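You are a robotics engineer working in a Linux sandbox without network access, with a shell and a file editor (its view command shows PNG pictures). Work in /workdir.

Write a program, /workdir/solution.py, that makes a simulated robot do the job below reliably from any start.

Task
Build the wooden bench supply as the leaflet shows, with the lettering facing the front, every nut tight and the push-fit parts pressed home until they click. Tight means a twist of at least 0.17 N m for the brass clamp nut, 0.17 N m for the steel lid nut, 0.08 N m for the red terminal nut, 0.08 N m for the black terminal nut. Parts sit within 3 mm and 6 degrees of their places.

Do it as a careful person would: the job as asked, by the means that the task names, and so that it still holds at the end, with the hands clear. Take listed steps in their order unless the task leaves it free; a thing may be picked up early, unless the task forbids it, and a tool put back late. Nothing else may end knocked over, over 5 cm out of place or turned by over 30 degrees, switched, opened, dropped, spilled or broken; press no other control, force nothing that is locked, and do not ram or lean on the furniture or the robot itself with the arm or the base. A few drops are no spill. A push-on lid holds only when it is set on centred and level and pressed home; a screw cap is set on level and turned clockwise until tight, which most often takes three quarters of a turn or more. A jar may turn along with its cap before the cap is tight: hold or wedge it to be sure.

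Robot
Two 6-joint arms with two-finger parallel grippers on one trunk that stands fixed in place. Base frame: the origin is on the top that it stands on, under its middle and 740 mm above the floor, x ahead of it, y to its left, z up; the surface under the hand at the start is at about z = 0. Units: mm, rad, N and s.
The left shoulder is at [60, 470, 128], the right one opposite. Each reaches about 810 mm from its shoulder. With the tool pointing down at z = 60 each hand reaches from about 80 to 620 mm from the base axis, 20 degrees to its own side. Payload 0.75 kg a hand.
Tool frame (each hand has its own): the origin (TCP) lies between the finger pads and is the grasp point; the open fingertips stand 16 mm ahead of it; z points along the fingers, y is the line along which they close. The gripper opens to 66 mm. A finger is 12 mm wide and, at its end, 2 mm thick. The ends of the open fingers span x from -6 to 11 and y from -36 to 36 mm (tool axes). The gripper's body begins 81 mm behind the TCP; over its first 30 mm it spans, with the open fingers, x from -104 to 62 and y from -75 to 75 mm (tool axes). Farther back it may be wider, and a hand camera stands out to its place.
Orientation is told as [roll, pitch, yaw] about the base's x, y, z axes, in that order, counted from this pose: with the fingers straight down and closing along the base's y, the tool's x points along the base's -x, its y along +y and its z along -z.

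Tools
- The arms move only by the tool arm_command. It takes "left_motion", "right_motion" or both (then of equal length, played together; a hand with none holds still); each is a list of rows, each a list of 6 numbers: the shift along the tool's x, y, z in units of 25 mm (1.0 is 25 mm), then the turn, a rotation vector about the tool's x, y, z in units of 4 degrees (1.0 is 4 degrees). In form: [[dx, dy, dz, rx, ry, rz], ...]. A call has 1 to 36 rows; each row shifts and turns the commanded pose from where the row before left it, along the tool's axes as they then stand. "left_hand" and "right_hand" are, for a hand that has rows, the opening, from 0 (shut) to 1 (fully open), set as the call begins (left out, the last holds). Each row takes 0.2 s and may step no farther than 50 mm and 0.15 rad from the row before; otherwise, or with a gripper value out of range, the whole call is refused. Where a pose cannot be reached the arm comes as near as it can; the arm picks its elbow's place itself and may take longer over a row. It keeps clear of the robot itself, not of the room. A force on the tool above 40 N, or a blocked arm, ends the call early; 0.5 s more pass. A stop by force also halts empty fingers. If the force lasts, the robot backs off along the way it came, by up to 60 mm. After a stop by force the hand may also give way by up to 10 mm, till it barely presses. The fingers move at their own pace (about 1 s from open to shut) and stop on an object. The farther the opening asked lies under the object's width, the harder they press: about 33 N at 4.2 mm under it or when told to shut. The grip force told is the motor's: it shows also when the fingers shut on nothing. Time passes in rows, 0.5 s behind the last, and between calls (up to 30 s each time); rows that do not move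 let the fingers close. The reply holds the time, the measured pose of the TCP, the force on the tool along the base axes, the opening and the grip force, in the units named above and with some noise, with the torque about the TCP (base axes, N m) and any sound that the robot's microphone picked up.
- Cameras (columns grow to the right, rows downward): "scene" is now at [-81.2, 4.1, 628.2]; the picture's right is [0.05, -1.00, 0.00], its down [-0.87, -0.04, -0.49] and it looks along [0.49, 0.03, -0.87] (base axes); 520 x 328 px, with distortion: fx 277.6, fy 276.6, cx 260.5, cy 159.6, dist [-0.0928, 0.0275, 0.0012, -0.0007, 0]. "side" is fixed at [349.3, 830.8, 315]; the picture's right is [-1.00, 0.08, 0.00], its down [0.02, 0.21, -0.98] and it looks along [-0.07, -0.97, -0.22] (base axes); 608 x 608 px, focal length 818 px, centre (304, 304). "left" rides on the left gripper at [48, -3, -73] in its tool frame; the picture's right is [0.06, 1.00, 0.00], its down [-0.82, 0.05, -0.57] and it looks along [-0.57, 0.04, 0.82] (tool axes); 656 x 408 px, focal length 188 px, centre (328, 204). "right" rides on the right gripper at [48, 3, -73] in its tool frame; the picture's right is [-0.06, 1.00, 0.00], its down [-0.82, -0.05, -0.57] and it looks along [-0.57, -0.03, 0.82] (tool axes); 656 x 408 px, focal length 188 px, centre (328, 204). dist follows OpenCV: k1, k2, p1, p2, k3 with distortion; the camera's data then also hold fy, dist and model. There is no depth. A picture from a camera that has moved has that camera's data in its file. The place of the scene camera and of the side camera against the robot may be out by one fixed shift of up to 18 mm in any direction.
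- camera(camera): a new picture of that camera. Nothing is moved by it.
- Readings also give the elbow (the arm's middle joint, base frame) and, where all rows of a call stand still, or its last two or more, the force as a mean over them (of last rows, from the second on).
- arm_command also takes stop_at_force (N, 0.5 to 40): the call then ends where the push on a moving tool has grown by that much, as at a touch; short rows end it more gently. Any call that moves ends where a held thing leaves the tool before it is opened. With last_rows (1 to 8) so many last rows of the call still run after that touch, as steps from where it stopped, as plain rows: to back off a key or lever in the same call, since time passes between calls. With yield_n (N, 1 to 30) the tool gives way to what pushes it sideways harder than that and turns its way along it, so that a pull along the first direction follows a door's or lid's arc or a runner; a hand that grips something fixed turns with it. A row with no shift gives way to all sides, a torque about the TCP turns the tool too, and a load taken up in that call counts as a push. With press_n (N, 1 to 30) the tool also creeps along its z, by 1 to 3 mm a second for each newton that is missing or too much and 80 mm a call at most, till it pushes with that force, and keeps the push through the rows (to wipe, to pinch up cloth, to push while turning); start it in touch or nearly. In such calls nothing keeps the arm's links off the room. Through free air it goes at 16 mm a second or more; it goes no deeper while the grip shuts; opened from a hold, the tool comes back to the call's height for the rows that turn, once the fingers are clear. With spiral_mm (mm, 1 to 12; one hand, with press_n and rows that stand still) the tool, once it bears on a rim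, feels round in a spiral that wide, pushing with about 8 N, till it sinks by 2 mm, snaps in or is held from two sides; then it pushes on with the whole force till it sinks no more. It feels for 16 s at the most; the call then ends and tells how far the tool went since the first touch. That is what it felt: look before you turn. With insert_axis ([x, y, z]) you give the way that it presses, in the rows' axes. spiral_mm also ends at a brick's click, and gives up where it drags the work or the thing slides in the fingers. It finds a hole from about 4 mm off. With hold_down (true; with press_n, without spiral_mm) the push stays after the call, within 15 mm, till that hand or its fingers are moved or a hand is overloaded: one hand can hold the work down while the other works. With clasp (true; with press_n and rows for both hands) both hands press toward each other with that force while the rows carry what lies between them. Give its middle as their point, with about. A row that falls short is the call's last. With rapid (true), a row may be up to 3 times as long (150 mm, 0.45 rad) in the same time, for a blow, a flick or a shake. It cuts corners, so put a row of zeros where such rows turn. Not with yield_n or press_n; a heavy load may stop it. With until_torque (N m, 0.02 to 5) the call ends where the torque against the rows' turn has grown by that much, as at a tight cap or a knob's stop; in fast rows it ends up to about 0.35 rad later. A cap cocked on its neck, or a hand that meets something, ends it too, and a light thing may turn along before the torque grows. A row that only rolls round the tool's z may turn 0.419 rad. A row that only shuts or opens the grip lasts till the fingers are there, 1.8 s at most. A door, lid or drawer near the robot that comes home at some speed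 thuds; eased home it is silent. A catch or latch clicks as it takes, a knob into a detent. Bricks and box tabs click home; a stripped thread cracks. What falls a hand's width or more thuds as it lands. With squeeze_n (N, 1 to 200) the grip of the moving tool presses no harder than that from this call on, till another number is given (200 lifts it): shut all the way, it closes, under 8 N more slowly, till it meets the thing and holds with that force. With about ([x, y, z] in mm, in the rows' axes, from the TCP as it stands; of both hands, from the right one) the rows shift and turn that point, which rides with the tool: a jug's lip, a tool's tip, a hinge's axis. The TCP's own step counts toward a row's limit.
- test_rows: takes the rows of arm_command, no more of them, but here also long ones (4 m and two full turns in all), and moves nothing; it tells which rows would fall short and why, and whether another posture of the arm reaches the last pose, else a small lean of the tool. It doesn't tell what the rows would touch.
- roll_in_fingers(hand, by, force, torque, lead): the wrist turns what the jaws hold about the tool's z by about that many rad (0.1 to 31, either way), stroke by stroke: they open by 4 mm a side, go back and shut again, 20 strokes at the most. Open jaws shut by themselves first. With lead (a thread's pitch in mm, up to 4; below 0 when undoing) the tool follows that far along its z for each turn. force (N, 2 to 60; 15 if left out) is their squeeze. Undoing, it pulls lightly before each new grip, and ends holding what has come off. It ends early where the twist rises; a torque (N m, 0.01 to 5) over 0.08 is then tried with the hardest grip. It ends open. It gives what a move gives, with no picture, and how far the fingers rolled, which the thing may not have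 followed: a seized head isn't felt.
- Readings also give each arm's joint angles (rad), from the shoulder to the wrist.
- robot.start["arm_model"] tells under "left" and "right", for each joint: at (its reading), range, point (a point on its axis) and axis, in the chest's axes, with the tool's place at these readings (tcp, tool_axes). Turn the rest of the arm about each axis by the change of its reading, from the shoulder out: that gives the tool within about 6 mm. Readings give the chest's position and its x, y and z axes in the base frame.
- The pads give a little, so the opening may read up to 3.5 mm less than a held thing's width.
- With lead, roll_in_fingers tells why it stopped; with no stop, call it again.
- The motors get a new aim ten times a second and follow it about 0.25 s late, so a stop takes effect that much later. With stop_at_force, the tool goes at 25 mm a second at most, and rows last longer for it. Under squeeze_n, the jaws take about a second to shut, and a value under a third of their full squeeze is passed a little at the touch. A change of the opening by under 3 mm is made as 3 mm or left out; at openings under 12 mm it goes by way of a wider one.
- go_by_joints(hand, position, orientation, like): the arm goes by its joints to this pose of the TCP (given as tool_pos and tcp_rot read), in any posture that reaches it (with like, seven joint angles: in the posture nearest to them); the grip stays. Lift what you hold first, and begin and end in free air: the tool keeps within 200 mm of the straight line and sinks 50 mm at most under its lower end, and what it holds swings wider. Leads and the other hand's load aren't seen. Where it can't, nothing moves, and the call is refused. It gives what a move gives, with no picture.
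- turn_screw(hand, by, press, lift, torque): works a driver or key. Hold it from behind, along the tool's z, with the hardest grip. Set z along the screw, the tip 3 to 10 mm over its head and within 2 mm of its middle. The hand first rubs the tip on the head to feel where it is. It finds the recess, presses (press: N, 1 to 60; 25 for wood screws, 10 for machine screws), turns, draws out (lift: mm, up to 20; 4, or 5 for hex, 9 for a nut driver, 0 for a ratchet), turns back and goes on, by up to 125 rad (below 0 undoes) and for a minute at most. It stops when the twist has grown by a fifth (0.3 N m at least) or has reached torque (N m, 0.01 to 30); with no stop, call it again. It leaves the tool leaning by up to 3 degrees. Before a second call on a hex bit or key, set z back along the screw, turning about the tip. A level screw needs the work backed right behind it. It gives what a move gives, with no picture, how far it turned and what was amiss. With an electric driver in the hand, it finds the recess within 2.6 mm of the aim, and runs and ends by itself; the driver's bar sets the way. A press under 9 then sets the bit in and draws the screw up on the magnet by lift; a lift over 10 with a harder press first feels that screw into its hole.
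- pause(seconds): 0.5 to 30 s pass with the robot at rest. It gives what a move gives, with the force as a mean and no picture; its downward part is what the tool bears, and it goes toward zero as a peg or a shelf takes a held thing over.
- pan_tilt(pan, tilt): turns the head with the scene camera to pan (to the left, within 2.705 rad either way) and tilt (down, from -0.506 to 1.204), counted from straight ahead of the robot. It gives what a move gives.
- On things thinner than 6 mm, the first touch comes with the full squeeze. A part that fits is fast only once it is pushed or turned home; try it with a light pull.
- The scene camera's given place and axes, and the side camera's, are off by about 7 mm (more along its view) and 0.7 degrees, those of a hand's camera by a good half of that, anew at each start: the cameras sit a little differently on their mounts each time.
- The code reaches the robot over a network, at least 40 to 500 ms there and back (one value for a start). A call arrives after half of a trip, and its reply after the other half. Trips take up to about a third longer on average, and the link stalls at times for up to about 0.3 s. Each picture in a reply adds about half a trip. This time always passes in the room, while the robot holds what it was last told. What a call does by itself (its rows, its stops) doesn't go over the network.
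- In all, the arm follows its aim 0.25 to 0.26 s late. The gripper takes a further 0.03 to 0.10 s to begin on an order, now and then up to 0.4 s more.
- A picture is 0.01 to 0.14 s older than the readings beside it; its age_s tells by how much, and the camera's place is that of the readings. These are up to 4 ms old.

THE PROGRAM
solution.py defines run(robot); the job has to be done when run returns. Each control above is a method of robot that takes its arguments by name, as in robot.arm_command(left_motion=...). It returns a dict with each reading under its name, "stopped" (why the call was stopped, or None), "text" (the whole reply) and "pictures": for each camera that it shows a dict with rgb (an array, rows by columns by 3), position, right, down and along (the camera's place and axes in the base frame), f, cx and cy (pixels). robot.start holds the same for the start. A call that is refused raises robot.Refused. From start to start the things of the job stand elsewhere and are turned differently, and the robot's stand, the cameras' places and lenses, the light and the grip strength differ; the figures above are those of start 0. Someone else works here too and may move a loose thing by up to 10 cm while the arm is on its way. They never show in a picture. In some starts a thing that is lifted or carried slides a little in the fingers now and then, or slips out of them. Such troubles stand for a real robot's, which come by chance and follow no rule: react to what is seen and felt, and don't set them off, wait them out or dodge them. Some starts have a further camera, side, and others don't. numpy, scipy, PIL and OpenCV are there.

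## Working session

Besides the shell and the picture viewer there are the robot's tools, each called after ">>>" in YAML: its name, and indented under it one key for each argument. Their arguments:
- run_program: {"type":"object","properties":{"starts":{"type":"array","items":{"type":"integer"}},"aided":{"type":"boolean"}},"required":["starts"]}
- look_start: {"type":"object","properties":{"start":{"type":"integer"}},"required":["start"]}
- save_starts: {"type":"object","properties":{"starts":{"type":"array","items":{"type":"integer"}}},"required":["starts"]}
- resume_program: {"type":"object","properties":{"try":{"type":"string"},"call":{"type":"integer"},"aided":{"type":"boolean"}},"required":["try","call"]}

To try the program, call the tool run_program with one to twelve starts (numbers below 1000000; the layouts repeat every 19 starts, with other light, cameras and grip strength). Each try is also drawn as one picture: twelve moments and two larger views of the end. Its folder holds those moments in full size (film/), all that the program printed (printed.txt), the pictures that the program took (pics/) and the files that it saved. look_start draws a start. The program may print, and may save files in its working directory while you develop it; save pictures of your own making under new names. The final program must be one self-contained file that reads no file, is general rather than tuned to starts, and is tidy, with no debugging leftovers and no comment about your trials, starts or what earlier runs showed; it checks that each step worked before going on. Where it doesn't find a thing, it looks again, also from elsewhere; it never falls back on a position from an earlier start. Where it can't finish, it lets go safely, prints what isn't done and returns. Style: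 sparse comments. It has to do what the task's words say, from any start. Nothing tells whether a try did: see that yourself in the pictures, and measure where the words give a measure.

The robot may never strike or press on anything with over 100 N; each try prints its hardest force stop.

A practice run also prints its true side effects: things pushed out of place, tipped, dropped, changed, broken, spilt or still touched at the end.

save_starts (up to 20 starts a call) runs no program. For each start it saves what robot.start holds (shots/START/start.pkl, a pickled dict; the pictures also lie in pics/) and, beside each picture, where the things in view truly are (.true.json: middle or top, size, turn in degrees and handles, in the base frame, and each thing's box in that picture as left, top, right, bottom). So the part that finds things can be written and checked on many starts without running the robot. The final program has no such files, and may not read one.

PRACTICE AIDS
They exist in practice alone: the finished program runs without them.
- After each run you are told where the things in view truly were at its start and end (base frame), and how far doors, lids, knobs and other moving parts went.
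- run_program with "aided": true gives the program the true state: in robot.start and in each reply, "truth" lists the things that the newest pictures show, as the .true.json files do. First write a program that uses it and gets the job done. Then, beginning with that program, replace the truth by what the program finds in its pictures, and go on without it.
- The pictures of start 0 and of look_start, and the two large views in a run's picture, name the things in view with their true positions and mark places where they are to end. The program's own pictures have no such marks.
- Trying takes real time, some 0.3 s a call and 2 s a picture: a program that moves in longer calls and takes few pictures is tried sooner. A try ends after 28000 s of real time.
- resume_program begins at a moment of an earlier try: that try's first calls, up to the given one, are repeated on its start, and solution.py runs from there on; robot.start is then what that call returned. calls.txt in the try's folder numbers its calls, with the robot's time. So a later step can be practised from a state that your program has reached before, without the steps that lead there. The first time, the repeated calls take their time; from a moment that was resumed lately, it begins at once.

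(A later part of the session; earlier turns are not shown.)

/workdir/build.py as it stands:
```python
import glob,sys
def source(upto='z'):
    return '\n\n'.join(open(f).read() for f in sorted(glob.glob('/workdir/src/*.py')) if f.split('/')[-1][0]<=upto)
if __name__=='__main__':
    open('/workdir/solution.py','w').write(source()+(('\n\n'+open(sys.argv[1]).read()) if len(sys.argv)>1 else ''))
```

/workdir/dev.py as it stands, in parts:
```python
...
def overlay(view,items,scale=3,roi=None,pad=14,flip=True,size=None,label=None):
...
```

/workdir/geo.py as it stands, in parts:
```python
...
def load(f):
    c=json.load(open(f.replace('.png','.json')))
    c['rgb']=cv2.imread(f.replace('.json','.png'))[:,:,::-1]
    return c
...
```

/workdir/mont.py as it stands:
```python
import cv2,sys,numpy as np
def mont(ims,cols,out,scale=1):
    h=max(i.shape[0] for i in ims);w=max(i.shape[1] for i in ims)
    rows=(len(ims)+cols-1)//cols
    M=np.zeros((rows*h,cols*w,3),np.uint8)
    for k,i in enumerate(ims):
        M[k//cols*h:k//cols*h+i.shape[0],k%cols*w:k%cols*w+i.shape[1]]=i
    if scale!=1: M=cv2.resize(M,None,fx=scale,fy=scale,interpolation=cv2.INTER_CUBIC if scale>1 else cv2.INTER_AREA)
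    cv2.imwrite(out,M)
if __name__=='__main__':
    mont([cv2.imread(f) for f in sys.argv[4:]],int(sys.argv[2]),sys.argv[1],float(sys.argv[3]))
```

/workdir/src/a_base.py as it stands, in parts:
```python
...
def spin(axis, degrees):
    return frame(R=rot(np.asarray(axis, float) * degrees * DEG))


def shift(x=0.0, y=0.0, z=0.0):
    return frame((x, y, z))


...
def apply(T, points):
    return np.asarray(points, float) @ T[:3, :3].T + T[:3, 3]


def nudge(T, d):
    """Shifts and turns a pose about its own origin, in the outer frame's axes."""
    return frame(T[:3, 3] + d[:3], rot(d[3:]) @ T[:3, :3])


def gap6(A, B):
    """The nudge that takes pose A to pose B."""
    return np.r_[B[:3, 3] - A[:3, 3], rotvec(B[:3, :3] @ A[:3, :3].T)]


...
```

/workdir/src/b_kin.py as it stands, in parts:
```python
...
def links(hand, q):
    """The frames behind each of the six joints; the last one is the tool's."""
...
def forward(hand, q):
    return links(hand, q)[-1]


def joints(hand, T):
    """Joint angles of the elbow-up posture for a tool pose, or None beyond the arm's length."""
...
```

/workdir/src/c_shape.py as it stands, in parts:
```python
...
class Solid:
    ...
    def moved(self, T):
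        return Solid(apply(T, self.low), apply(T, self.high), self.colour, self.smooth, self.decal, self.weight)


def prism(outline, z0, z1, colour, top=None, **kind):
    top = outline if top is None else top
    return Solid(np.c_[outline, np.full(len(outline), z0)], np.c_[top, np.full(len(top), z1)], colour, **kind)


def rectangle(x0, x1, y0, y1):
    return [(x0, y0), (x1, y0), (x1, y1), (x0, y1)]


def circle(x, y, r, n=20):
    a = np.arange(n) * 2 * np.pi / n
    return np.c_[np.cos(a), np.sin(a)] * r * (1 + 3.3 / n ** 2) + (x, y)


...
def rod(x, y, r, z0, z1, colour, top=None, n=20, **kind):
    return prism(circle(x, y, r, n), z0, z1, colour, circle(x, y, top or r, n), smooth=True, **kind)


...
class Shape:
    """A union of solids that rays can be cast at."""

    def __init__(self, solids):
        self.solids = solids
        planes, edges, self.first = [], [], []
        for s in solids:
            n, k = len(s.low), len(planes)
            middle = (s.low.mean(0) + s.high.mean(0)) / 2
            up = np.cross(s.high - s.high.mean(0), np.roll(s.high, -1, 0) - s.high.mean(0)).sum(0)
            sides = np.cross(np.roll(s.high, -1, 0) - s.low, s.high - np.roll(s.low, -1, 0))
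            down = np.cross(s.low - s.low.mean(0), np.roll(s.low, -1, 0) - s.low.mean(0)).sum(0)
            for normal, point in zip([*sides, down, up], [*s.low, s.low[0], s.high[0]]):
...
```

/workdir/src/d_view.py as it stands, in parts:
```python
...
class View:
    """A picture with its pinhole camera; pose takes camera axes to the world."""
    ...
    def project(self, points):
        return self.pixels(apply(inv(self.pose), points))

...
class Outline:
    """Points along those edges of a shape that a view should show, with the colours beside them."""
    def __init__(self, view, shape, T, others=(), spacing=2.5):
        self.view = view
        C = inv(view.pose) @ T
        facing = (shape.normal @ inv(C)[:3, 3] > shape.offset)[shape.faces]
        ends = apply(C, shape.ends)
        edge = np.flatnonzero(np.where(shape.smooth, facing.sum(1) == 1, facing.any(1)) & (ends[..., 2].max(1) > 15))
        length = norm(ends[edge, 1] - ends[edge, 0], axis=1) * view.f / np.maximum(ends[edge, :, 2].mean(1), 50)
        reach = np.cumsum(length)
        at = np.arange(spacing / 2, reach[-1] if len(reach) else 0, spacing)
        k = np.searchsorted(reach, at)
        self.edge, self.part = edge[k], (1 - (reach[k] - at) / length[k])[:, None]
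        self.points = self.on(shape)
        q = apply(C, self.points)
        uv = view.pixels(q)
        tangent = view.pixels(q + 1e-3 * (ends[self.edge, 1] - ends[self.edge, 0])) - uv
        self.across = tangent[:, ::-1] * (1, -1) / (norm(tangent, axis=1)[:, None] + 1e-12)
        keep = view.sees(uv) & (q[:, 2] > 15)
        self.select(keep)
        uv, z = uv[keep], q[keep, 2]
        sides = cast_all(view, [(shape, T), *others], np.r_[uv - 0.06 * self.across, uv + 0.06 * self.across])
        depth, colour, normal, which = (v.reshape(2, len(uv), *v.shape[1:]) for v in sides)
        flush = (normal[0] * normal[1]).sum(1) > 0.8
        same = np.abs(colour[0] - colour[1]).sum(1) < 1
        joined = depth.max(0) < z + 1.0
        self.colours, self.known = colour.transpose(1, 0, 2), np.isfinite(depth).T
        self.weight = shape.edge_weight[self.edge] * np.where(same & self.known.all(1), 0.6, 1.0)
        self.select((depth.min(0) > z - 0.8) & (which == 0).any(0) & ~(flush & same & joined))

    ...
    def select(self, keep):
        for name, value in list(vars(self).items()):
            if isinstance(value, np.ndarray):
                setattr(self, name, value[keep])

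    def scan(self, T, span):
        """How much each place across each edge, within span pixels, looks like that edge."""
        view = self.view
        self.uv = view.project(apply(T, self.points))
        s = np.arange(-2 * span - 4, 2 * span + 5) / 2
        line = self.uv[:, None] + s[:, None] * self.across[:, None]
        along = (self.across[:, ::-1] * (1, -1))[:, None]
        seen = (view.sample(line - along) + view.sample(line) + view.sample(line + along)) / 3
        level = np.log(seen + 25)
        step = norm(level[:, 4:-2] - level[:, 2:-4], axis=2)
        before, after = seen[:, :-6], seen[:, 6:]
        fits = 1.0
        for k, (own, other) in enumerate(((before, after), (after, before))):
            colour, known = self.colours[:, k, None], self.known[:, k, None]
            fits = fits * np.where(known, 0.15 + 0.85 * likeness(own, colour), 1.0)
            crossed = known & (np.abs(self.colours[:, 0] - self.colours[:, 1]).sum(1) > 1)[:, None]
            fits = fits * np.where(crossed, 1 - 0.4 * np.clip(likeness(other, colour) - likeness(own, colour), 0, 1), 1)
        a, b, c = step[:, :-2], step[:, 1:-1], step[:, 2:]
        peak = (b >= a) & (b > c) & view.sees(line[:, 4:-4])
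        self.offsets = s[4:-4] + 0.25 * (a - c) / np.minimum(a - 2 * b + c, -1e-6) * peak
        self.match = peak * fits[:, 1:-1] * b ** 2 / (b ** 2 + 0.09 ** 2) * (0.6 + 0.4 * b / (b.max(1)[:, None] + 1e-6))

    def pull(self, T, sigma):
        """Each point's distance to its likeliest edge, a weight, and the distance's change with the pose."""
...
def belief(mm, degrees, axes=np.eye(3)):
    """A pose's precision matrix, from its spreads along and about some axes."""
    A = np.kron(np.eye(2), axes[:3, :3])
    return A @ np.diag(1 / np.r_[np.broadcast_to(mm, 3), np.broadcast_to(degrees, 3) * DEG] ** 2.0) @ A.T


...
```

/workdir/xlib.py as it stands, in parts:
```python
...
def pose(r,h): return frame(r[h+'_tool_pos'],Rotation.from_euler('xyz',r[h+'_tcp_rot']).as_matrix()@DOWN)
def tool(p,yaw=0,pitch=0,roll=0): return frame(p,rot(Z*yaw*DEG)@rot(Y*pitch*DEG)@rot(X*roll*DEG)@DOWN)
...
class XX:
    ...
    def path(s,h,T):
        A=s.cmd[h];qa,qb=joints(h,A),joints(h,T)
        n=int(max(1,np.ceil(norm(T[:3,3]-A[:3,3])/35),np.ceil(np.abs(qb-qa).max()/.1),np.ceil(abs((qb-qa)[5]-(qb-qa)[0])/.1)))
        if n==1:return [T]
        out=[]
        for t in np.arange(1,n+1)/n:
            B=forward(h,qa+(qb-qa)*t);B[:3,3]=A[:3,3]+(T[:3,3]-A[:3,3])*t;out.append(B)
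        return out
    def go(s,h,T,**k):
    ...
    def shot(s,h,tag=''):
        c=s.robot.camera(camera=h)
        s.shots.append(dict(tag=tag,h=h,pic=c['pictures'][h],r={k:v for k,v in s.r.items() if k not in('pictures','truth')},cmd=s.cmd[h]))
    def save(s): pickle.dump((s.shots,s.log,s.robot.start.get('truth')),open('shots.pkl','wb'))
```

```bash
cd /workdir; cat > an2.py <<'E'
from dev import *
from scipy.optimize import least_squares
out=pickle.load(open('v/an1.pkl','rb'))
def jac(h,q):
    T=forward(h,q);return np.array([gap6(T,forward(h,q+1e-5*e))/1e-5 for e in np.eye(6)]).T
def grav(h,q):
    def U(q):
        L=links(h,q);return 0.8*(L[1][2,3]+L[2][2,3])/2+0.9*(L[2][2,3]+L[3][2,3])/2+0.4*L[4][2,3]+0.6*(L[4][2,3]+L[5][2,3])/2
    return np.array([(U(q+1e-5*e)-U(q))/1e-5 for e in np.eye(6)])*9.81e-3
for st in out:
  for h in('left','right'):
    A=[r for r in out[st] if r['h']==h]
    R=[r for r in A if r['tag']=='big' and r['score']>.42]
    for r in A:
        r['qq']=joints(h,r['tool']);r['g']=grav(h,r['qq']);r['lag']=joints(h,r['cmd'])-r['qq'];r['M']=inv(r['tool'])@r['cam']
    def err(x,r,mode):
        q=r['qq']+x[:6]/1000
        if mode>=1:q=q-r['g']*x[15:21]/1000
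        if mode>=2:q=q-np.tanh(r['lag']/.002)*x[21:27]/1000
        T=nudge(np.eye(4),np.r_[x[12:14],0,0,0,x[14]/1000])@forward(h,q)@nudge(r['M'],np.r_[x[6:9],x[9:12]/1000])
        return gap6(T,r['true'])*[1,1,1,200,200,200]
    for mode in(0,1,2):
        s=least_squares(lambda x:np.r_[np.concatenate([err(x,r,mode) for r in R]),x*np.r_[[.03]*6,[.1]*3,[.05]*3,1,1,.1,[.05]*12]],np.zeros(27),loss='soft_l1',f_scale=1)
        E=np.array([err(s.x,r,mode) for r in R])
        print(st,h,mode,'res',E.std(0)/[1,1,1,3.5,3.5,3.5],'dq',s.x[:6].round(0),'mount',s.x[6:12].round(1),'g',s.x[15:21].round(1),'bl',s.x[21:].round(1))
    if st==0 and h=='left':
      for j in range(6):
        B=[r for r in A if r['tag']==f'j{j}']
        print('j',j,'cmd ',np.array([joints(h,r['cmd'])[j]-B[0]['qq'][j] for r in B]).round(4)*1000)
        print('    read',np.array([r['qq'][j]-B[0]['qq'][j] for r in B]).round(4)*1000)
        J=jac(h,B[0]['qq']);W=np.array([1,1,1,200,200,200])
        print('    true',np.array([(gap6(B[0]['true']@inv(r['M']),r['true']@inv(r['M']))*W-J@np.where(np.arange(6)==j,0,r['qq']-B[0]['qq'])*W)@(J[:,j]*W)/((J[:,j]*W)**2).sum() for r in B]).round(4)*1000)
E
python3 an2.py
```

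```text
0 left 0 res [0.44 0.37 0.46 0.1  0.14 0.11] dq [ 13.   8.  -3. -33.  -1.  -3.] mount [ 5.5 -1.1 -2.9 -1.2  6.5  1.5] g [0. 0. 0. 0. 0. 0.] bl [0. 0. 0. 0. 0. 0.]
0 left 1 res [0.42 0.36 0.46 0.1  0.13 0.1 ] dq [ 13.   9.  -7. -33.  -0.  -3.] mount [ 5.5 -1.1 -2.4 -1.1  6.5  1.4] g [ 0.  -0.1  0.9 10.6  9.5  0. ] bl [0. 0. 0. 0. 0. 0.]
0 left 2 res [0.41 0.38 0.38 0.09 0.12 0.11] dq [ 13.   7.  -7. -33.  -2.  -2.] mount [ 5.4 -1.1 -2.6 -1.3  6.4  1.3] g [-0.  -0.   1.5 10.8  9.2 -0. ] bl [ 0.1  0.7  1.4  0.7  0.8 -0.3]
j 0 cmd  [ -2.4   2.1   6.6  11.1   6.6   2.1  -2.4  -6.9 -11.4 -15.9 -20.4 -24.9 -20.4 -15.9 -11.4  -6.9]
    read [  0.   -0.2   7.2   9.7  10.3  10.    9.8   3.7  -1.8  -4.5 -10.8 -14.7 -15.  -14.6 -12.8  -8. ]
    true [  0.   -0.1   7.   10.1  10.7  10.4   9.9   3.   -1.9  -4.9 -10.3 -14.7 -15.  -14.8 -12.3  -7.2]
j 1 cmd  [ -9.   -4.5  -0.    4.5  -0.   -4.5  -9.  -13.5 -18.  -22.5 -27.  -31.5 -27.  -22.5 -18.  -13.5]
    read [  0.    0.2  -0.1  -0.7  -1.7  -0.4  -0.3  -0.1  -5.6  -6.   -8.7 -12.4 -12.7 -15.2 -14.7 -14.7]
    true [  0.    0.3  -0.   -0.7  -1.9  -0.5  -0.5  -0.7  -5.6  -6.3  -8.7 -12.4 -12.7 -14.7 -14.4 -14.4]
j 2 cmd  [  0.5   5.    9.5  14.    9.5   5.    0.5  -4.   -8.5 -13.  -17.5 -22.  -17.5 -13.   -8.5  -4. ]
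    read [  0.    3.6   8.6  13.4  14.6  10.7   9.8  -2.2  -2.7  -6.6 -11.8 -21.6 -21.9 -15.7  -7.9  -4.5]
    true [  0.    3.2   8.3  13.4  14.6   9.5   9.2  -2.5  -2.8  -6.4 -12.3 -22.1 -21.9 -15.4  -8.   -3.4]
j 3 cmd  [  6.  21.  36.  51.  36.  21.   6.  -9. -24. -39. -54. -69. -54. -39. -24.  -9.]
    read [  0.   10.   24.6  43.6  29.3  21.5   5.1 -10.8 -24.7 -39.9 -54.1 -70.  -62.9 -47.2 -31.1 -20.1]
    true [  0.    9.3  24.   43.3  28.7  20.    4.4 -11.1 -25.6 -40.7 -54.8 -70.2 -62.3 -47.4 -31.2 -19.2]
j 4 cmd  [  1.1  16.1  31.1  46.1  31.1  16.1   1.1 -13.9 -28.9 -43.9 -58.9 -73.9 -58.9 -43.9 -28.9 -13.9]
    read [  0.   17.2  21.4  41.3  37.1  13.7   3.7 -17.3 -25.4 -43.3 -55.  -67.6 -58.6 -51.6 -28.8 -18.8]
    true [  0.   17.7  21.2  40.4  35.3  12.5   3.  -17.6 -25.2 -43.3 -57.  -67.  -58.5 -51.  -28.4 -19.5]
j 5 cmd  [  8.7  23.7  38.7  53.7  38.7  23.7   8.7  -6.3 -21.3 -36.3 -51.3 -66.3 -51.3 -36.3 -21.3  -6.3]
    read [  0.   18.8  29.9  50.9  47.3  32.4  13.    5.   -8.2 -28.6 -42.5 -60.1 -59.9 -41.4 -30.1 -15.3]
    true [  0.   18.6  29.6  50.2  46.1  32.9  13.4   4.5 -10.1 -28.7 -41.7 -61.7 -59.9 -40.6 -30.3 -15.7]
0 right 0 res [0.48 0.34 0.65 0.11 0.08 0.18] dq [  0.  -1.   5.  24. -28. -60.] mount [ -3.8   0.8   0.8  -1.2  -3.9 -13. ] g [0. 0. 0. 0. 0. 0.] bl [0. 0. 0. 0. 0. 0.]
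0 right 1 res [0.44 0.32 0.57 0.1  0.09 0.17] dq [  1.   6.   5.  24. -27. -61.] mount [ -3.8   0.8   0.8  -1.2  -3.8 -13. ] g [-0.  -0.6 -0.5  5.7  3.3  0. ] bl [0. 0. 0. 0. 0. 0.]
0 right 2 res [0.41 0.29 0.54 0.1  0.09 0.17] dq [  1.   6.   1.  24. -27. -61.] mount [ -3.8   0.8   0.5  -0.9  -3.7 -13.1] g [-0.  -0.5  0.1  4.7  3.2  0. ] bl [ 0.4  0.4 -0.3  0.6 -0.7 -0.6]
16 left 0 res [0.61 0.41 0.38 0.11 0.13 0.04] dq [-41.   6.  -3.  66.  39.  -2.] mount [ 0.2  0.1 -4.5  6.6  6.5  1. ] g [0. 0. 0. 0. 0. 0.] bl [0. 0. 0. 0. 0. 0.]
16 left 1 res [0.61 0.41 0.38 0.1  0.13 0.04] dq [-41.   9.  -5.  66.  39.  -2.] mount [ 0.2  0.1 -4.5  6.7  6.5  1. ] g [-0.  -0.4  0.5 -1.8  4.4  0. ] bl [0. 0. 0. 0. 0. 0.]
16 left 2 res [0.61 0.4  0.38 0.1  0.12 0.04] dq [-41.  10.  -4.  65.  39.  -2.] mount [ 0.2  0.1 -4.6  6.7  6.5  0.9] g [ 0.  -0.5  0.7 -1.5  4.5 -0. ] bl [ 0.1 -0.3 -0.3 -0.1 -0.1 -0.6]
16 right 0 res [0.65 0.4  0.74 0.09 0.1  0.14] dq [-14.   7.   7.  25.   7.  -4.] mount [ 4.5 -1.5 -1.8  3.8 -0.4 -1.3] g [0. 0. 0. 0. 0. 0.] bl [0. 0. 0. 0. 0. 0.]
16 right 1 res [0.64 0.41 0.72 0.09 0.1  0.14] dq [-14.   7.  -4.  25.   7.  -4.] mount [ 4.5 -1.5 -1.8  3.9 -0.4 -1.3] g [-0.  -0.1  2.6  3.7 -3.1  0. ] bl [0. 0. 0. 0. 0. 0.]
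16 right 2 res [0.63 0.4  0.71 0.09 0.1  0.14] dq [-14.   7.  -5.  25.   7.  -4.] mount [ 4.4 -1.5 -1.9  3.9 -0.4 -1.3] g [ 0.  -0.1  2.9  3.1 -3.4 -0. ] bl [ 0.1  0.5  0.3  0.3  0.5 -0.1]
```

```bash
cd /workdir; rm -rf runs/007_start*/pics
cat > solution.py <<'E'
import sys; sys.path.insert(0,'/workdir')
from xlib import *
def run(robot):
    x=XX(robot)
    x.go('right',tool([300,-350,250]))
    for g in(1,.75,.5,.35,.2,.08,0):
        x.r=robot.arm_command(left_motion=[[0]*6]*6,right_motion=[[0]*6]*6,left_hand=g,right_hand=g)
        print(g,x.r['left_finger_gap'],x.r['right_finger_gap'],x.r['left_grip_force'])
        x.shot('right','gap');x.shot('left','gap')
    robot.arm_command(left_motion=[[0]*6]*6,right_motion=[[0]*6]*6,left_hand=.5,right_hand=1)
    for yaw in(0,-45,-90,-135,-175,90):
        x.go('left',tool([325,500,200],yaw))
        c=robot.camera(camera='side')
        x.shots.append(dict(tag='side',h='left',pic=c['pictures']['side'],r={k:v for k,v in x.r.items() if k not in('pictures','truth')}))
    x.save()
E
```

```text
(no output)
```

>>> run_program:
  starts: [0]

```text
start 0: the program ran to its end; ended at 40 s after 35 calls; force stops 0; side effects: none; picture: runs/008_start0/film.png
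truly, at the start (base frame, mm): plywood supply case middle [278.0, -5.0, 46.0], turned -94.0 degrees; ring transformer middle [138.0, 317.0, 15.0], turned -79.0 degrees; steel clamp disc middle [223.0, 221.0, 18.0], turned -90.0 degrees; green regulator board middle [450.0, 2.0, 17.0], turned 12.0 degrees; cream front panel middle [433.0, 193.0, 36.0], turned -90.0 degrees; black back panel middle [478.0, 193.0, 36.0], turned -90.0 degrees; plywood supply lid middle [360.0, -185.0, 17.0], turned -91.0 degrees; brass clamp nut middle [314.0, 103.0, 8.0], turned -92.0 degrees; blue smoothing capacitor middle [403.0, 278.0, 11.0], turned 75.0 degrees; finned heat sink middle [303.0, 274.0, 9.0], turned -49.0 degrees; steel lid nut middle [459.0, 71.0, 8.0], turned -81.0 degrees; steel lid nut middle [416.0, -30.0, 8.0], turned -125.0 degrees; black panel voltmeter middle [363.0, -355.0, 12.0], turned -114.0 degrees; red rocker switch middle [273.0, -322.0, 8.0], turned 151.0 degrees; blue charging outlet middle [154.0, -74.0, 8.0], turned -159.0 degrees; white voltage knob middle [150.0, -363.0, 9.0], turned 122.0 degrees
truly, at the end (base frame, mm): plywood supply case middle [278.0, -5.0, 46.0], turned -94.0 degrees; ring transformer middle [138.0, 317.0, 15.0], turned -79.0 degrees; steel clamp disc middle [223.0, 221.0, 18.0], turned -90.0 degrees; green regulator board middle [450.0, 2.0, 17.0], turned 12.0 degrees; cream front panel middle [433.0, 193.0, 36.0], turned -90.0 degrees; black back panel middle [478.0, 193.0, 36.0], turned -90.0 degrees; plywood supply lid middle [360.0, -185.0, 17.0], turned -91.0 degrees; brass clamp nut middle [314.0, 103.0, 8.0], turned -92.0 degrees; blue smoothing capacitor middle [403.0, 278.0, 11.0], turned 75.0 degrees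; finned heat sink middle [303.0, 274.0, 9.0], turned -49.0 degrees; steel lid nut middle [459.0, 71.0, 8.0], turned -81.0 degrees; steel lid nut middle [416.0, -30.0, 8.0], turned -125.0 degrees; black panel voltmeter middle [363.0, -355.0, 12.0], turned -114.0 degrees; red rocker switch middle [273.0, -322.0, 8.0], turned 151.0 degrees; blue charging outlet middle [154.0, -74.0, 8.0], turned -159.0 degrees; white voltage knob middle [150.0, -363.0, 9.0], turned 122.0 degrees
1 66.0 66.0 0.1
0.75 50.0 50.0 0.0
0.5 33.0 33.0 0.1
0.35 23.0 23.0 0.1
0.2 13.0 13.0 0.2
0.08 6.0 6.0 0.0
0 0.0 0.0 25.9
unreachable left [325. 500. 200.]
```

```bash
cd /workdir; python3 - <<'E'
from dev import *
from xlib import pose
S,L,tr=pickle.load(open('runs/008_start0/shots.pkl','rb'))
ims=[]
for s in S:
    if s['tag']=='side':
        v=View(s['pic']);T=pose(s['r'],'left');im=np.ascontiguousarray((255*(v.rgb[:,:,::-1]/255)**.6).astype(np.uint8))
        for p in [(0,0,0),(0,0,16),(0,0,-81),(20,0,0),(0,20,0)]:
            cv2.circle(im,tuple(v.project(apply(T,p)).astype(int)),2,(0,255,255) if p[0]+p[1]==0 else (0,0,255) if p[0] else (0,255,0),-1)
        ims.append(im)
mont(ims,3,'v/a.png')
E
```

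```text
(no output)
```

View /workdir/v/a.png

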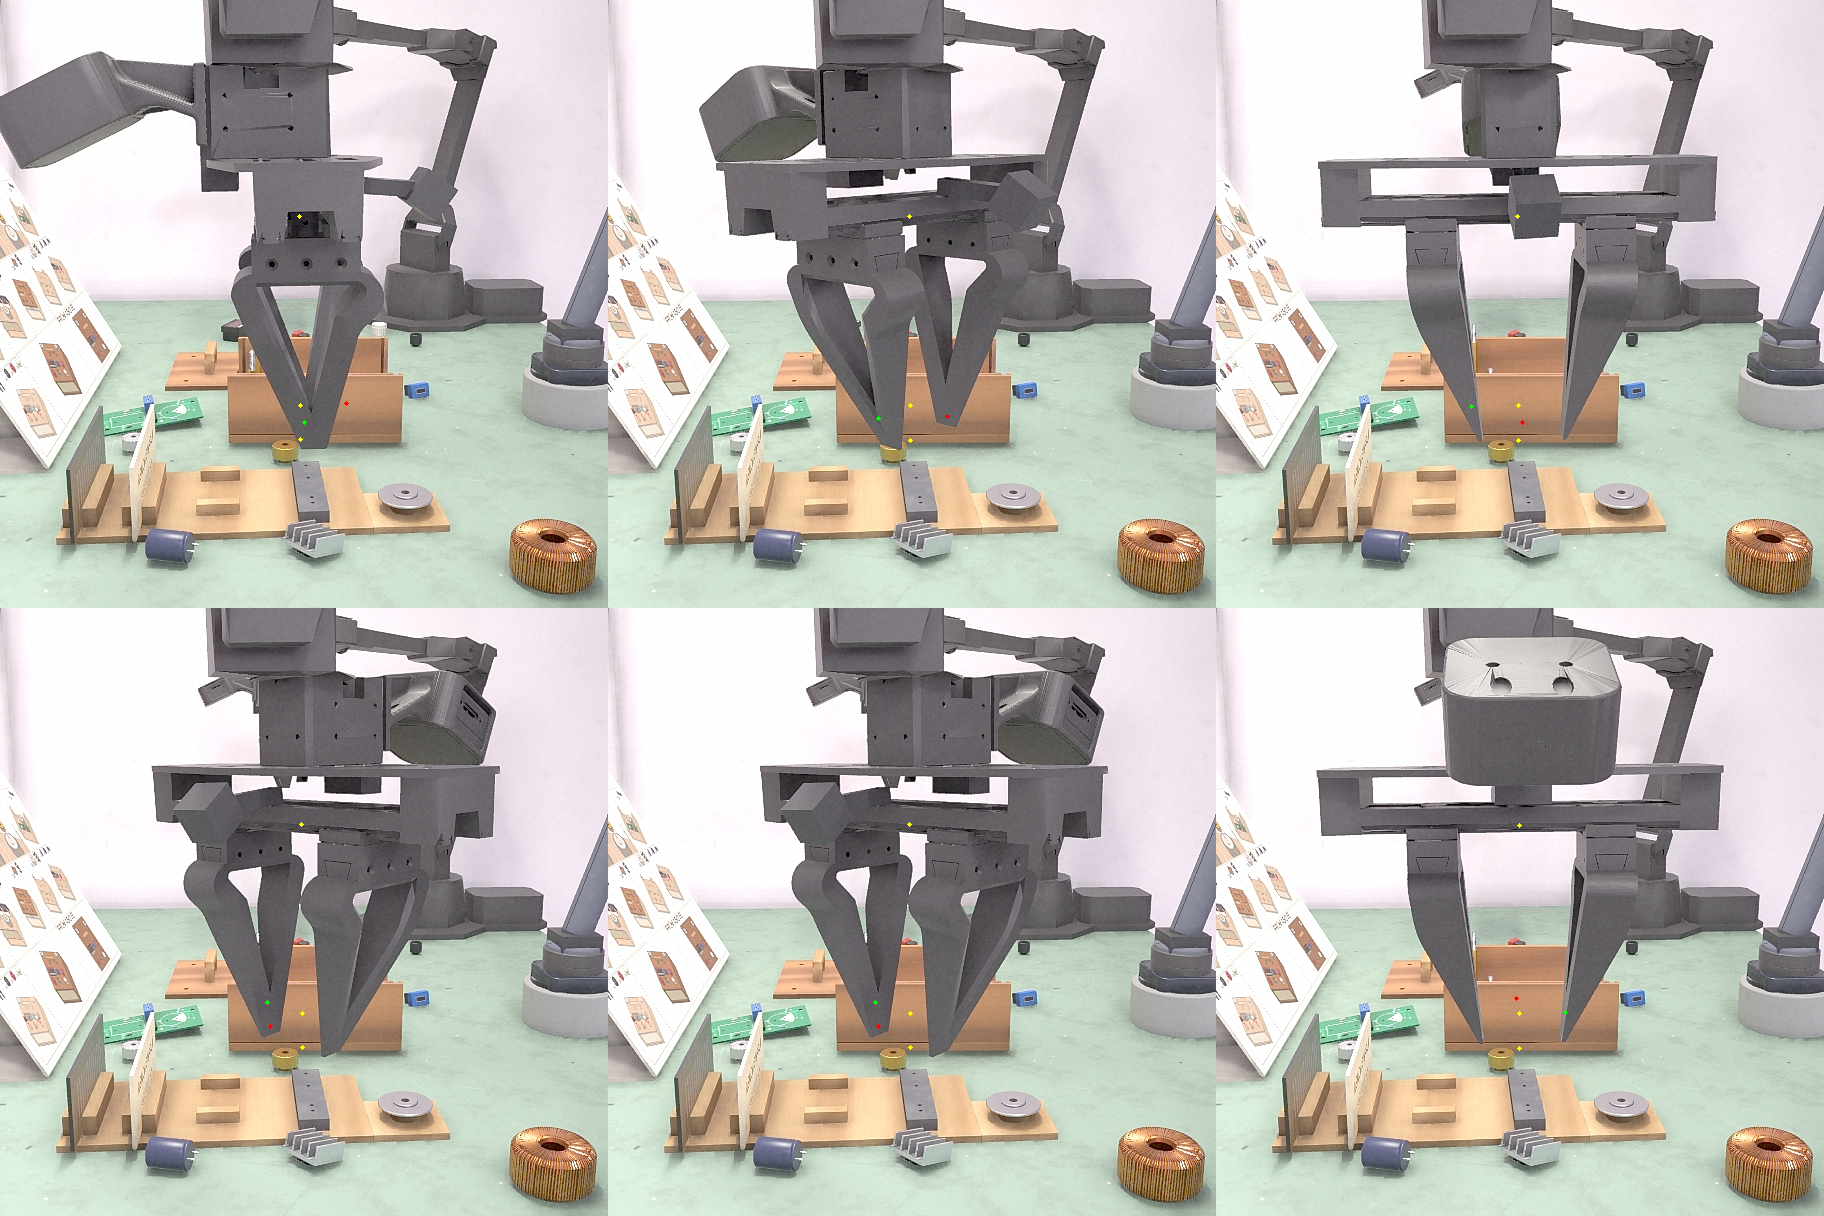

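```bash
cd /workdir; python3 - <<'E'
from dev import *
S,L,tr=pickle.load(open('runs/008_start0/shots.pkl','rb'))
ims=[]
for i in(0,4,8,12):
    im=(255*(S[i]['pic']['rgb'][:,:,::-1]/255)**.5).astype(np.uint8)[130:]
    ims.append(im)
mont(ims,2,'v/a.png',1.5)
E
```

```text
(no output)
```

View /workdir/v/a.png

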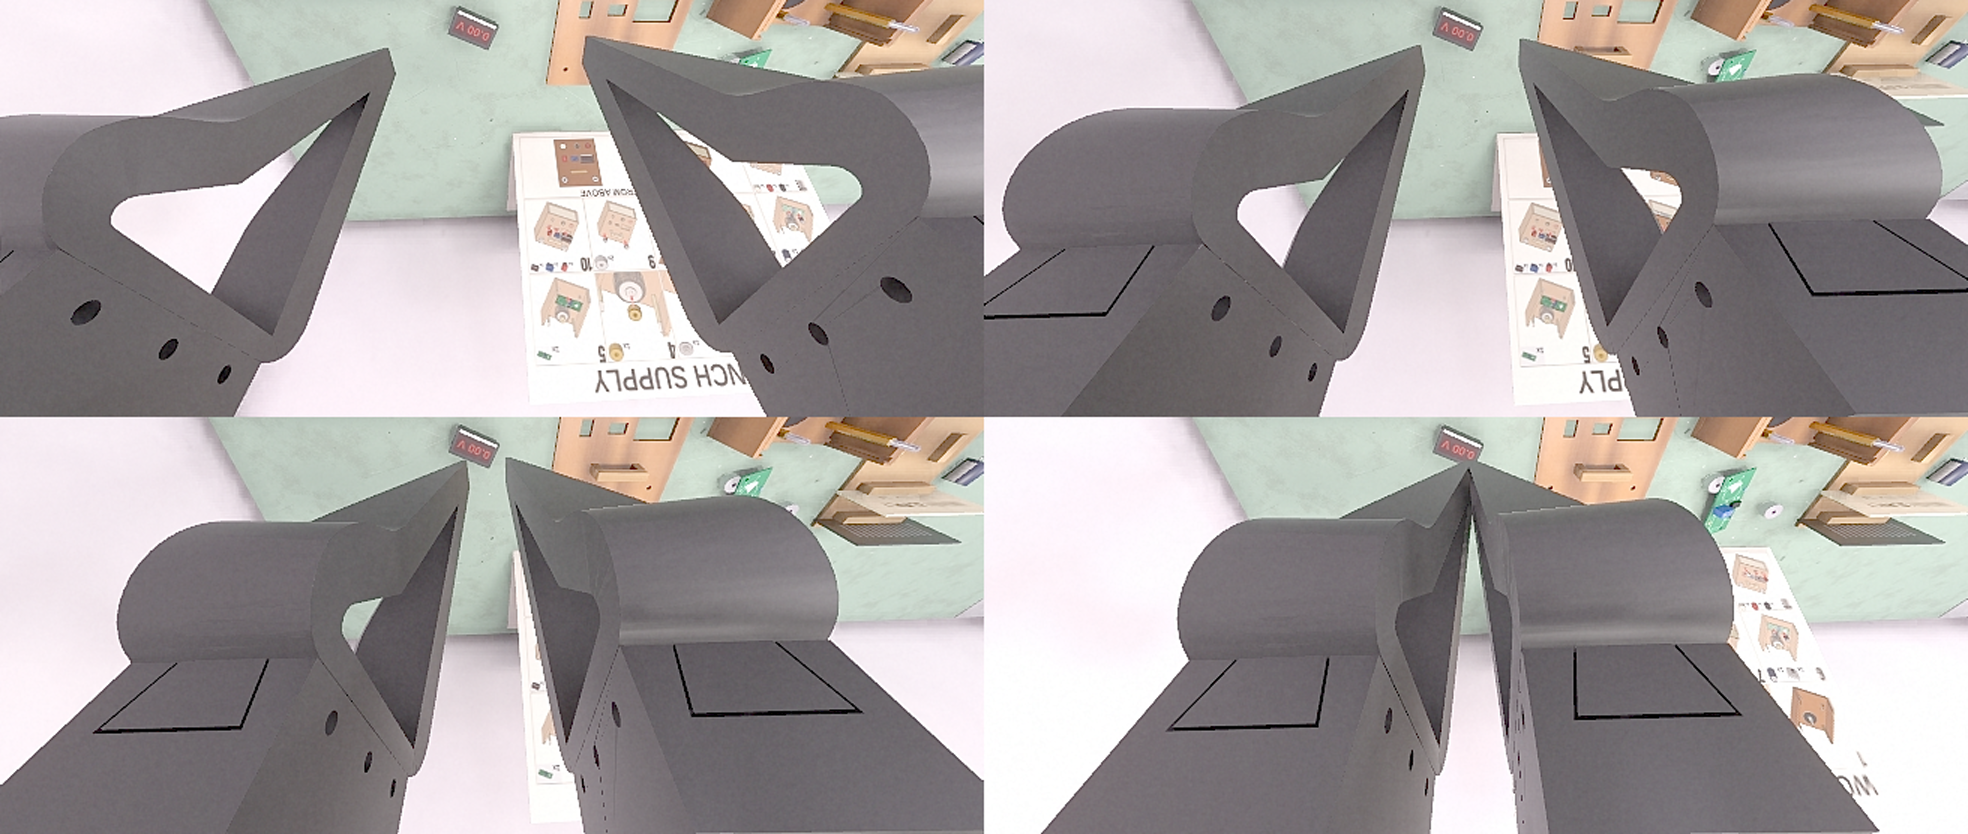

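```bash
cd /workdir; cat > fing0.py <<'E'
from dev import *
from xlib import pose
from scipy.optimize import least_squares
S,L,tr=pickle.load(open('runs/008_start0/shots.pkl','rb'))
v=View(S[0]['pic']);M=inv(pose(S[0]['r'],'right'))@v.pose
print(M)
M=nudge(M,np.r_[-3.8,.8,.8,-.0012,-.0039,-.013])
O={(66,-1):dict(tn=(388,48),tf=(395,73),ap=(370,93),fb=(273,336),ko=(238,120),ki=(238,184),fo=(303,330),nb=(110,220),no=(42,205),h1=(86,312),h2=(168,349),h3=(223,375)),
(66,1):dict(tn=(586,36),tf=(583,62),ap=(608,79),fb=(719,325),ko=(738,96),ki=(733,162),fo=(688,320),nb=(861,190),no=(930,170),h1=(896,290),h2=(817,333),h3=(767,364)),
(33,-1):dict(tn=(1420,45),tf=(1424,70),ap=(1408,90),fb=(1344,332),ki=(1324,180),nb=(1237,213),h1=(1221,308),h2=(1275,346),h3=(1312,372),sh=(1002,205),oe=(1244,110)),
(33,1):dict(tn=(1521,39),tf=(1519,65),ap=(1533,84),fb=(1606,327),ki=(1608,167),nb=(1683,195),h1=(1703,294),h2=(1663,337),h3=(1635,366),sh=(1942,160),oe=(1688,85)),
(13,-1):dict(tn=(465,461),tf=(468,486),ap=(457,507),fb=(413,750),ki=(386,595),sh=(118,617),oe=(313,521)),
(13,1):dict(tn=(507,458),tf=(507,483),ap=(515,503),fb=(567,745),ki=(556,587),sh=(838,585),oe=(645,505))}
f=lambda x,y:np.array([(x%984+.5)/1.5-.5,130+(y%417+.5)/1.5-.5])
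names=sorted({k for o in O.values() for k in o})
def res(x):
    v.pose=nudge(M,x[:6]*[1,1,1,.001,.001,.001]);P=dict(zip(names,x[6:].reshape(-1,3)))
    return np.concatenate([v.project(P[k]*[1,s,1]+[0,s*g/2,0])-f(*uv) for (g,s),o in O.items() for k,uv in o.items()]+[x[:6]*[10,.1,10,.01,10,.01]])
s=least_squares(res,np.r_[np.zeros(6),np.tile([0,0,-20.],len(names))]);print(s.fun.std(),s.x[:6])
for n,p in zip(names,s.x[6:].reshape(-1,3)):print(n,p)
E
python3 fing0.py
```

```text
[[ -0.06  -0.82  -0.57  47.53]
 [  1.    -0.05  -0.03   3.12]
 [ -0.    -0.57   0.82 -73.33]
 [  0.     0.     0.     1.  ]]
0.9236049607626848 [ 0.    0.43 -0.    1.31 -0.   16.97]
ap [ 1.59  2.06 -0.62]
fb [-17.99   7.34 -53.76]
fo [-21.17   4.09 -51.99]
h1 [ 11.65   8.07 -60.33]
h2 [ -0.46   8.05 -60.24]
h3 [-11.69   7.49 -60.46]
ki [  9.72   6.66 -41.52]
ko [ 12.11  16.49 -26.76]
nb [ 17.75   8.03 -53.32]
no [ 22.48   9.19 -54.96]
oe [ 17.55  22.35 -31.07]
sh [ 23.27  27.15 -55.08]
tf [-1.45  0.44 18.16]
tn [ 7.47  0.74 19.41]
```

```bash
cd /workdir; cat > fing1.py <<'E'
from dev import *
from xlib import pose
FING=(48,48,48)
def finger(p):
    p=type('P',(),p)
    xf=lambda z:p.xtf+(z-p.zt)*p.sf
    yi=lambda z:p.y0+(p.zt-z)*p.sl
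    mid=rectangle(xf(-28),p.xk,yi(-28),p.yk)
    return [prism(mid,-28,p.zt,FING,rectangle(p.xtf,p.xtn,p.y0,p.y0+p.tt)),
        prism(rectangle(xf(-53),p.xk+3,yi(-53),27),-53,-28,FING,mid),
        rod(14.5,-53,10.5,-27.5,-6,FING,weight=0).moved(spin(X,90)),
        box(-21,20,6,27,-78,-53,FING,weight=0)]
def make(p,g):
    f=[s.moved(shift(y=g/2)) for s in finger(p)]
    return Shape(f+[s.moved(np.diag([1,-1,1,1.])) for s in f])
P=dict(zt=16,xtf=-1.5,xtn=7.5,sf=.28,y0=.3,sl=.06,tt=1.5,xk=13,yk=18)
S,L,tr=pickle.load(open('runs/008_start0/shots.pkl','rb'))
sets=[]
for h in('left','right'):
    vs=[]
    for s in S:
        if s['tag']=='gap' and s['h']==h:
            v=View(s['pic']);v.pose=inv(pose(s['r'],h))@v.pose;vs.append((v,s['r'][h+'_finger_gap']))
    sets.append(vs)
for st in range(1,19):
    r=pickle.load(open(f'shots/{st}/start.pkl','rb'))
    for h in('left','right'):
        v=View(r['pictures'][h]);v.pose=inv(pose(r,h))@v.pose;sets.append([(v,r[h+'_finger_gap'])])
free=list(P);step=dict.fromkeys(free,.05);step.update(sf=.001,sl=.001)
Ts=[];rng=np.random.default_rng(0)
for vs in sets:
    sh=make(P,vs[0][1]);best=max((Fit(sh,[vs[0][0]],shift(*rng.normal(size=3)*2.5*(k>0)),belief(4,.6),spans=(16,8,4,2),anchor=np.eye(4)) for k in range(4)),key=lambda F:F.score);Ts.append(best.pose)
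for it in range(10):
    sd=np.array([.02 if k in('sf','sl') else 1 for k in free]);H=np.diag(1/sd**2);g=np.zeros(len(free));sc=[]
    cache={}
    for i,vs in enumerate(sets):
        A=[];W=[];R=[];T=Ts[i]
        for v,gp in vs:
            gp=round(gp)
            if gp not in cache:cache[gp]=(make(P,gp),[make({**P,k:P[k]+step[k]},gp) for k in free])
            sh,alts=cache[gp];o=Outline(v,sh,T,(),1.5);o.scan(T,3);off,w,J=o.pull(T,1.5 if it<5 else .7);sc.append(o.support.mean())
            A.append(np.c_[J,np.array([(((o.on(a)-o.points)@T[:3,:3].T)*J[:,:3]).sum(1)/step[k] for a,k in zip(alts,free)]).T]);W.append(w);R.append(off)
        A=np.vstack(A);W=np.concatenate(W);R=np.concatenate(R);pr=belief(3,.4)
        M=A.T@(A*W[:,None]);b=A.T@(W*R);M[:6,:6]+=pr;b[:6]+=pr@gap6(T,np.eye(4))
        Ts[i]=nudge(T,np.linalg.solve(M[:6,:6],b[:6]))
        K=M[6:,:6]@np.linalg.inv(M[:6,:6]);H+=M[6:,6:]-K@M[:6,6:];g+=b[6:]-K@b[:6]
    for k,x in zip(free,np.linalg.solve(H,g)):P[k]+=x
print({k:round(v,4) for k,v in P.items()},np.mean(sc),np.min(sc))
E=np.array([gap6(np.eye(4),T)*[1,1,1,57.3,57.3,57.3] for T in Ts]);print(E.mean(0),E.std(0));print(E[[0,1,32,33]]);print(E[:12])
mont([overlay(sets[1][k][0],[(make(P,sets[1][k][1]),Ts[1])],scale=3,roi=(170,130,490,330),flip=False) for k in(0,4)],2,'v/a.png')
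E
python3 fing1.py
```

```text
{'zt': np.float64(17.7985), 'xtf': np.float64(-3.0193), 'xtn': np.float64(7.7614), 'sf': np.float64(0.2598), 'y0': np.float64(1.6027), 'sl': np.float64(0.0519), 'tt': np.float64(0.4211), 'xk': np.float64(16.1121), 'yk': np.float64(18.6464)} 0.27536440198917767 0.14597232428676937
[-0.09  0.43 -0.39  0.11 -0.92  0.41] [2.56 2.32 1.52 1.21 2.07 0.83]
[[-2.93  2.59 -1.41 -1.82 -5.33  0.44]
 [ 3.8  -1.05  0.78  0.7   1.66  0.74]
 [ 2.34 -1.47 -1.67  0.29 -0.7   1.47]
 [-1.51  4.77 -2.71 -0.5  -0.5   0.64]]
[[-2.93  2.59 -1.41 -1.82 -5.33  0.44]
 [ 3.8  -1.05  0.78  0.7   1.66  0.74]
 [-1.55  1.81 -1.52  0.25  0.78 -0.43]
 [-5.77  0.52  0.92  1.6  -4.87 -0.48]
 [-3.56 -0.6   0.18 -2.89 -4.16 -1.23]
 [-1.87  2.65  1.54  2.34 -4.41  0.34]
 [ 2.95  1.99 -4.18 -0.12  0.24  0.51]
 [-0.68  0.46  0.   -0.29 -0.45 -0.34]
 [ 1.7   0.67  0.93 -0.2   0.54  0.31]
 [-1.39  1.02  2.71 -2.28 -4.54 -0.87]
 [-3.25 -0.33  0.5   2.39 -4.36  1.08]
 [ 1.82  0.24  0.35 -0.13  1.2   0.97]]
```

View /workdir/v/a.png

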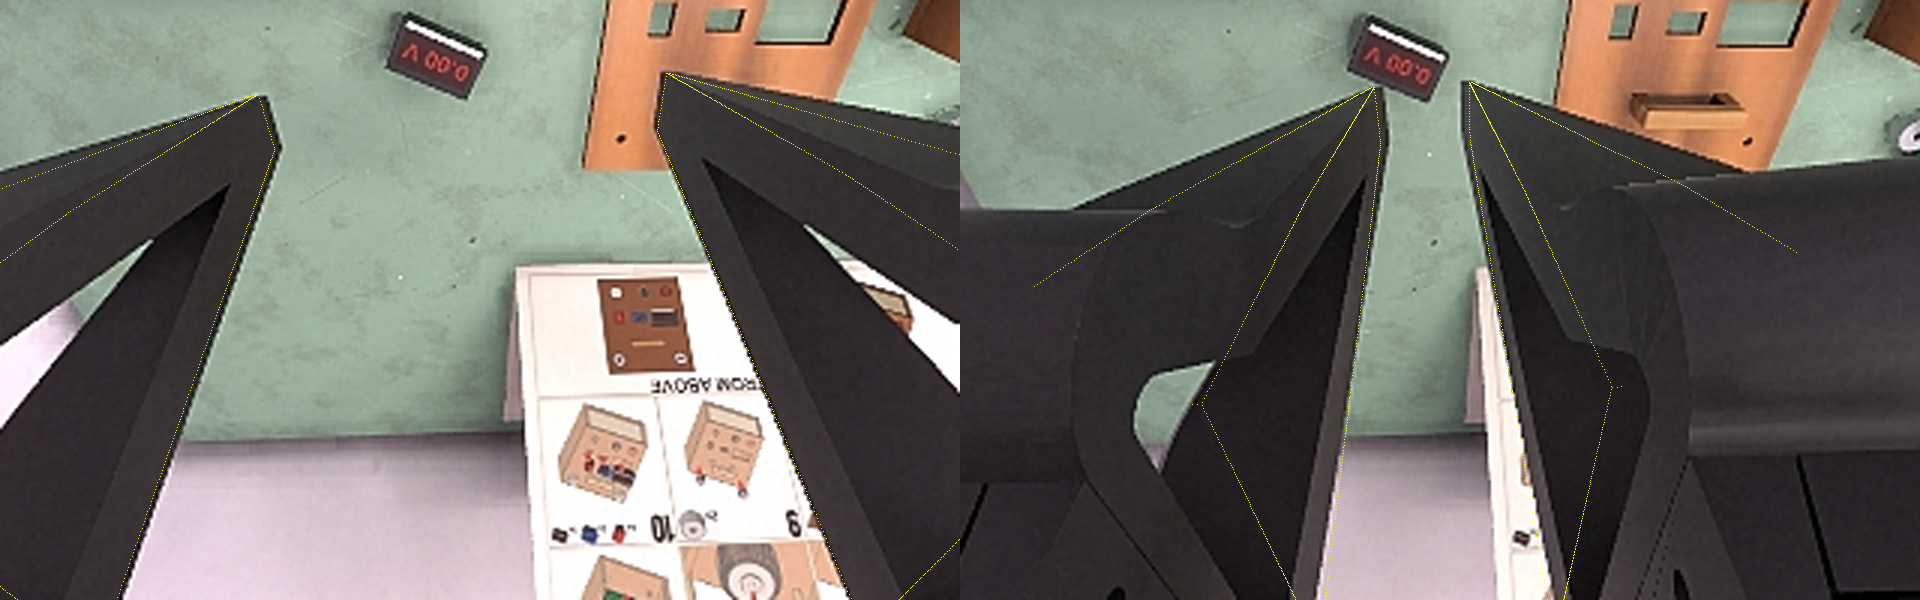

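```bash
cd /workdir; python3 - <<'E'
s=open('src/d_view.py').read()
s=s.replace("""        level = np.log(seen + 25)
        step = norm(level[:, 4:-2] - level[:, 2:-4], axis=2)
""","""        step = norm(seen[:, 4:-2] - seen[:, 2:-4], axis=2)
""")
s=s.replace("""        self.match = peak * fits""","""        b = b / (seen[:, 4:-4].mean(2) + 25)
        self.match = peak * fits""")
s=s.replace("(b.max(1)[:, None] + 1e-6))","((b * peak).max(1)[:, None] + 1e-6))")
s=s.replace("""        self.select((depth.min(0) > z - 0.8) & (which == 0).any(0) & ~(flush & same & joined))""",
"""        hidden = same & self.known.all(1) if shape.matt else flush & same & joined
        self.select((depth.min(0) > z - 0.8) & (which == 0).any(0) & ~hidden)""")
open('src/d_view.py','w').write(s)
s=open('src/c_shape.py').read()
s=s.replace('''    """A union of solids that rays can be cast at."""

    def __init__(self, solids):
        self.solids = solids''','''    """A union of solids that rays can be cast at. A matt one shows no edges within one colour."""

    def __init__(self, solids, matt=False):
        self.solids, self.matt = solids, matt''')
open('src/c_shape.py','w').write(s)
s=open('fing1.py').read()
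s=s.replace("for s in f])","for s in f],matt=True)").replace("xk=13,yk=18","xk=16,yk=22").replace("prism(rectangle(xf(-53),p.xk+3,yi(-53),27),-53,-28,FING,mid)","prism(rectangle(xf(-53),p.xk,yi(-53),27),-53,-28,FING,mid)").replace("rod(14.5,-53,10.5,","rod(14.5,-52,11.5,").replace("free=list(P);","free=[k for k in P if k!='xk'];").replace("zt=16,xtf=-1.5","zt=17,xtf=-2")
open('fing1.py','w').write(s)
E
python3 fing1.py
```

```text
{'zt': np.float64(15.4894), 'xtf': np.float64(-0.7211), 'xtn': np.float64(9.2795), 'sf': np.float64(0.3523), 'y0': np.float64(0.0305), 'sl': np.float64(0.0995), 'tt': np.float64(0.8386), 'xk': 16, 'yk': np.float64(29.1688)} 0.6294646738462145 0.17599151419639866
[-0.73  0.06 -0.33 -0.08  0.34 -0.14] [3.19 2.38 3.52 0.35 0.3  0.51]
[[-6.82  1.38  5.14  0.23 -0.03  0.58]
 [ 3.53 -1.24  1.46 -0.06  0.79 -0.12]
 [-0.45  0.79  7.61 -0.21 -0.26  0.37]
 [-5.14  1.57  3.44 -0.19  0.38 -0.73]]
[[-6.82  1.38  5.14  0.23 -0.03  0.58]
 [ 3.53 -1.24  1.46 -0.06  0.79 -0.12]
 [-0.92  1.85  2.98  0.2   0.38 -0.6 ]
 [-5.34 -1.06 -3.73 -0.75  0.17 -2.15]
 [-4.84  1.33  1.14 -0.04  0.46  0.35]
 [-2.71  1.39  0.6  -0.49  0.41 -0.44]
 [ 2.82  1.71 -5.88 -0.15  0.36  0.14]
 [-0.69  0.72 -3.46 -0.49  0.43  0.02]
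 [ 1.86  0.46  1.5  -0.12  0.12 -0.02]
 [-1.57  1.71 -0.58  0.1   0.65 -0.45]
 [-4.16 -1.6   0.4   0.11  0.13 -0.07]
 [ 2.11 -0.22  1.35 -0.68  0.83 -0.08]]
```

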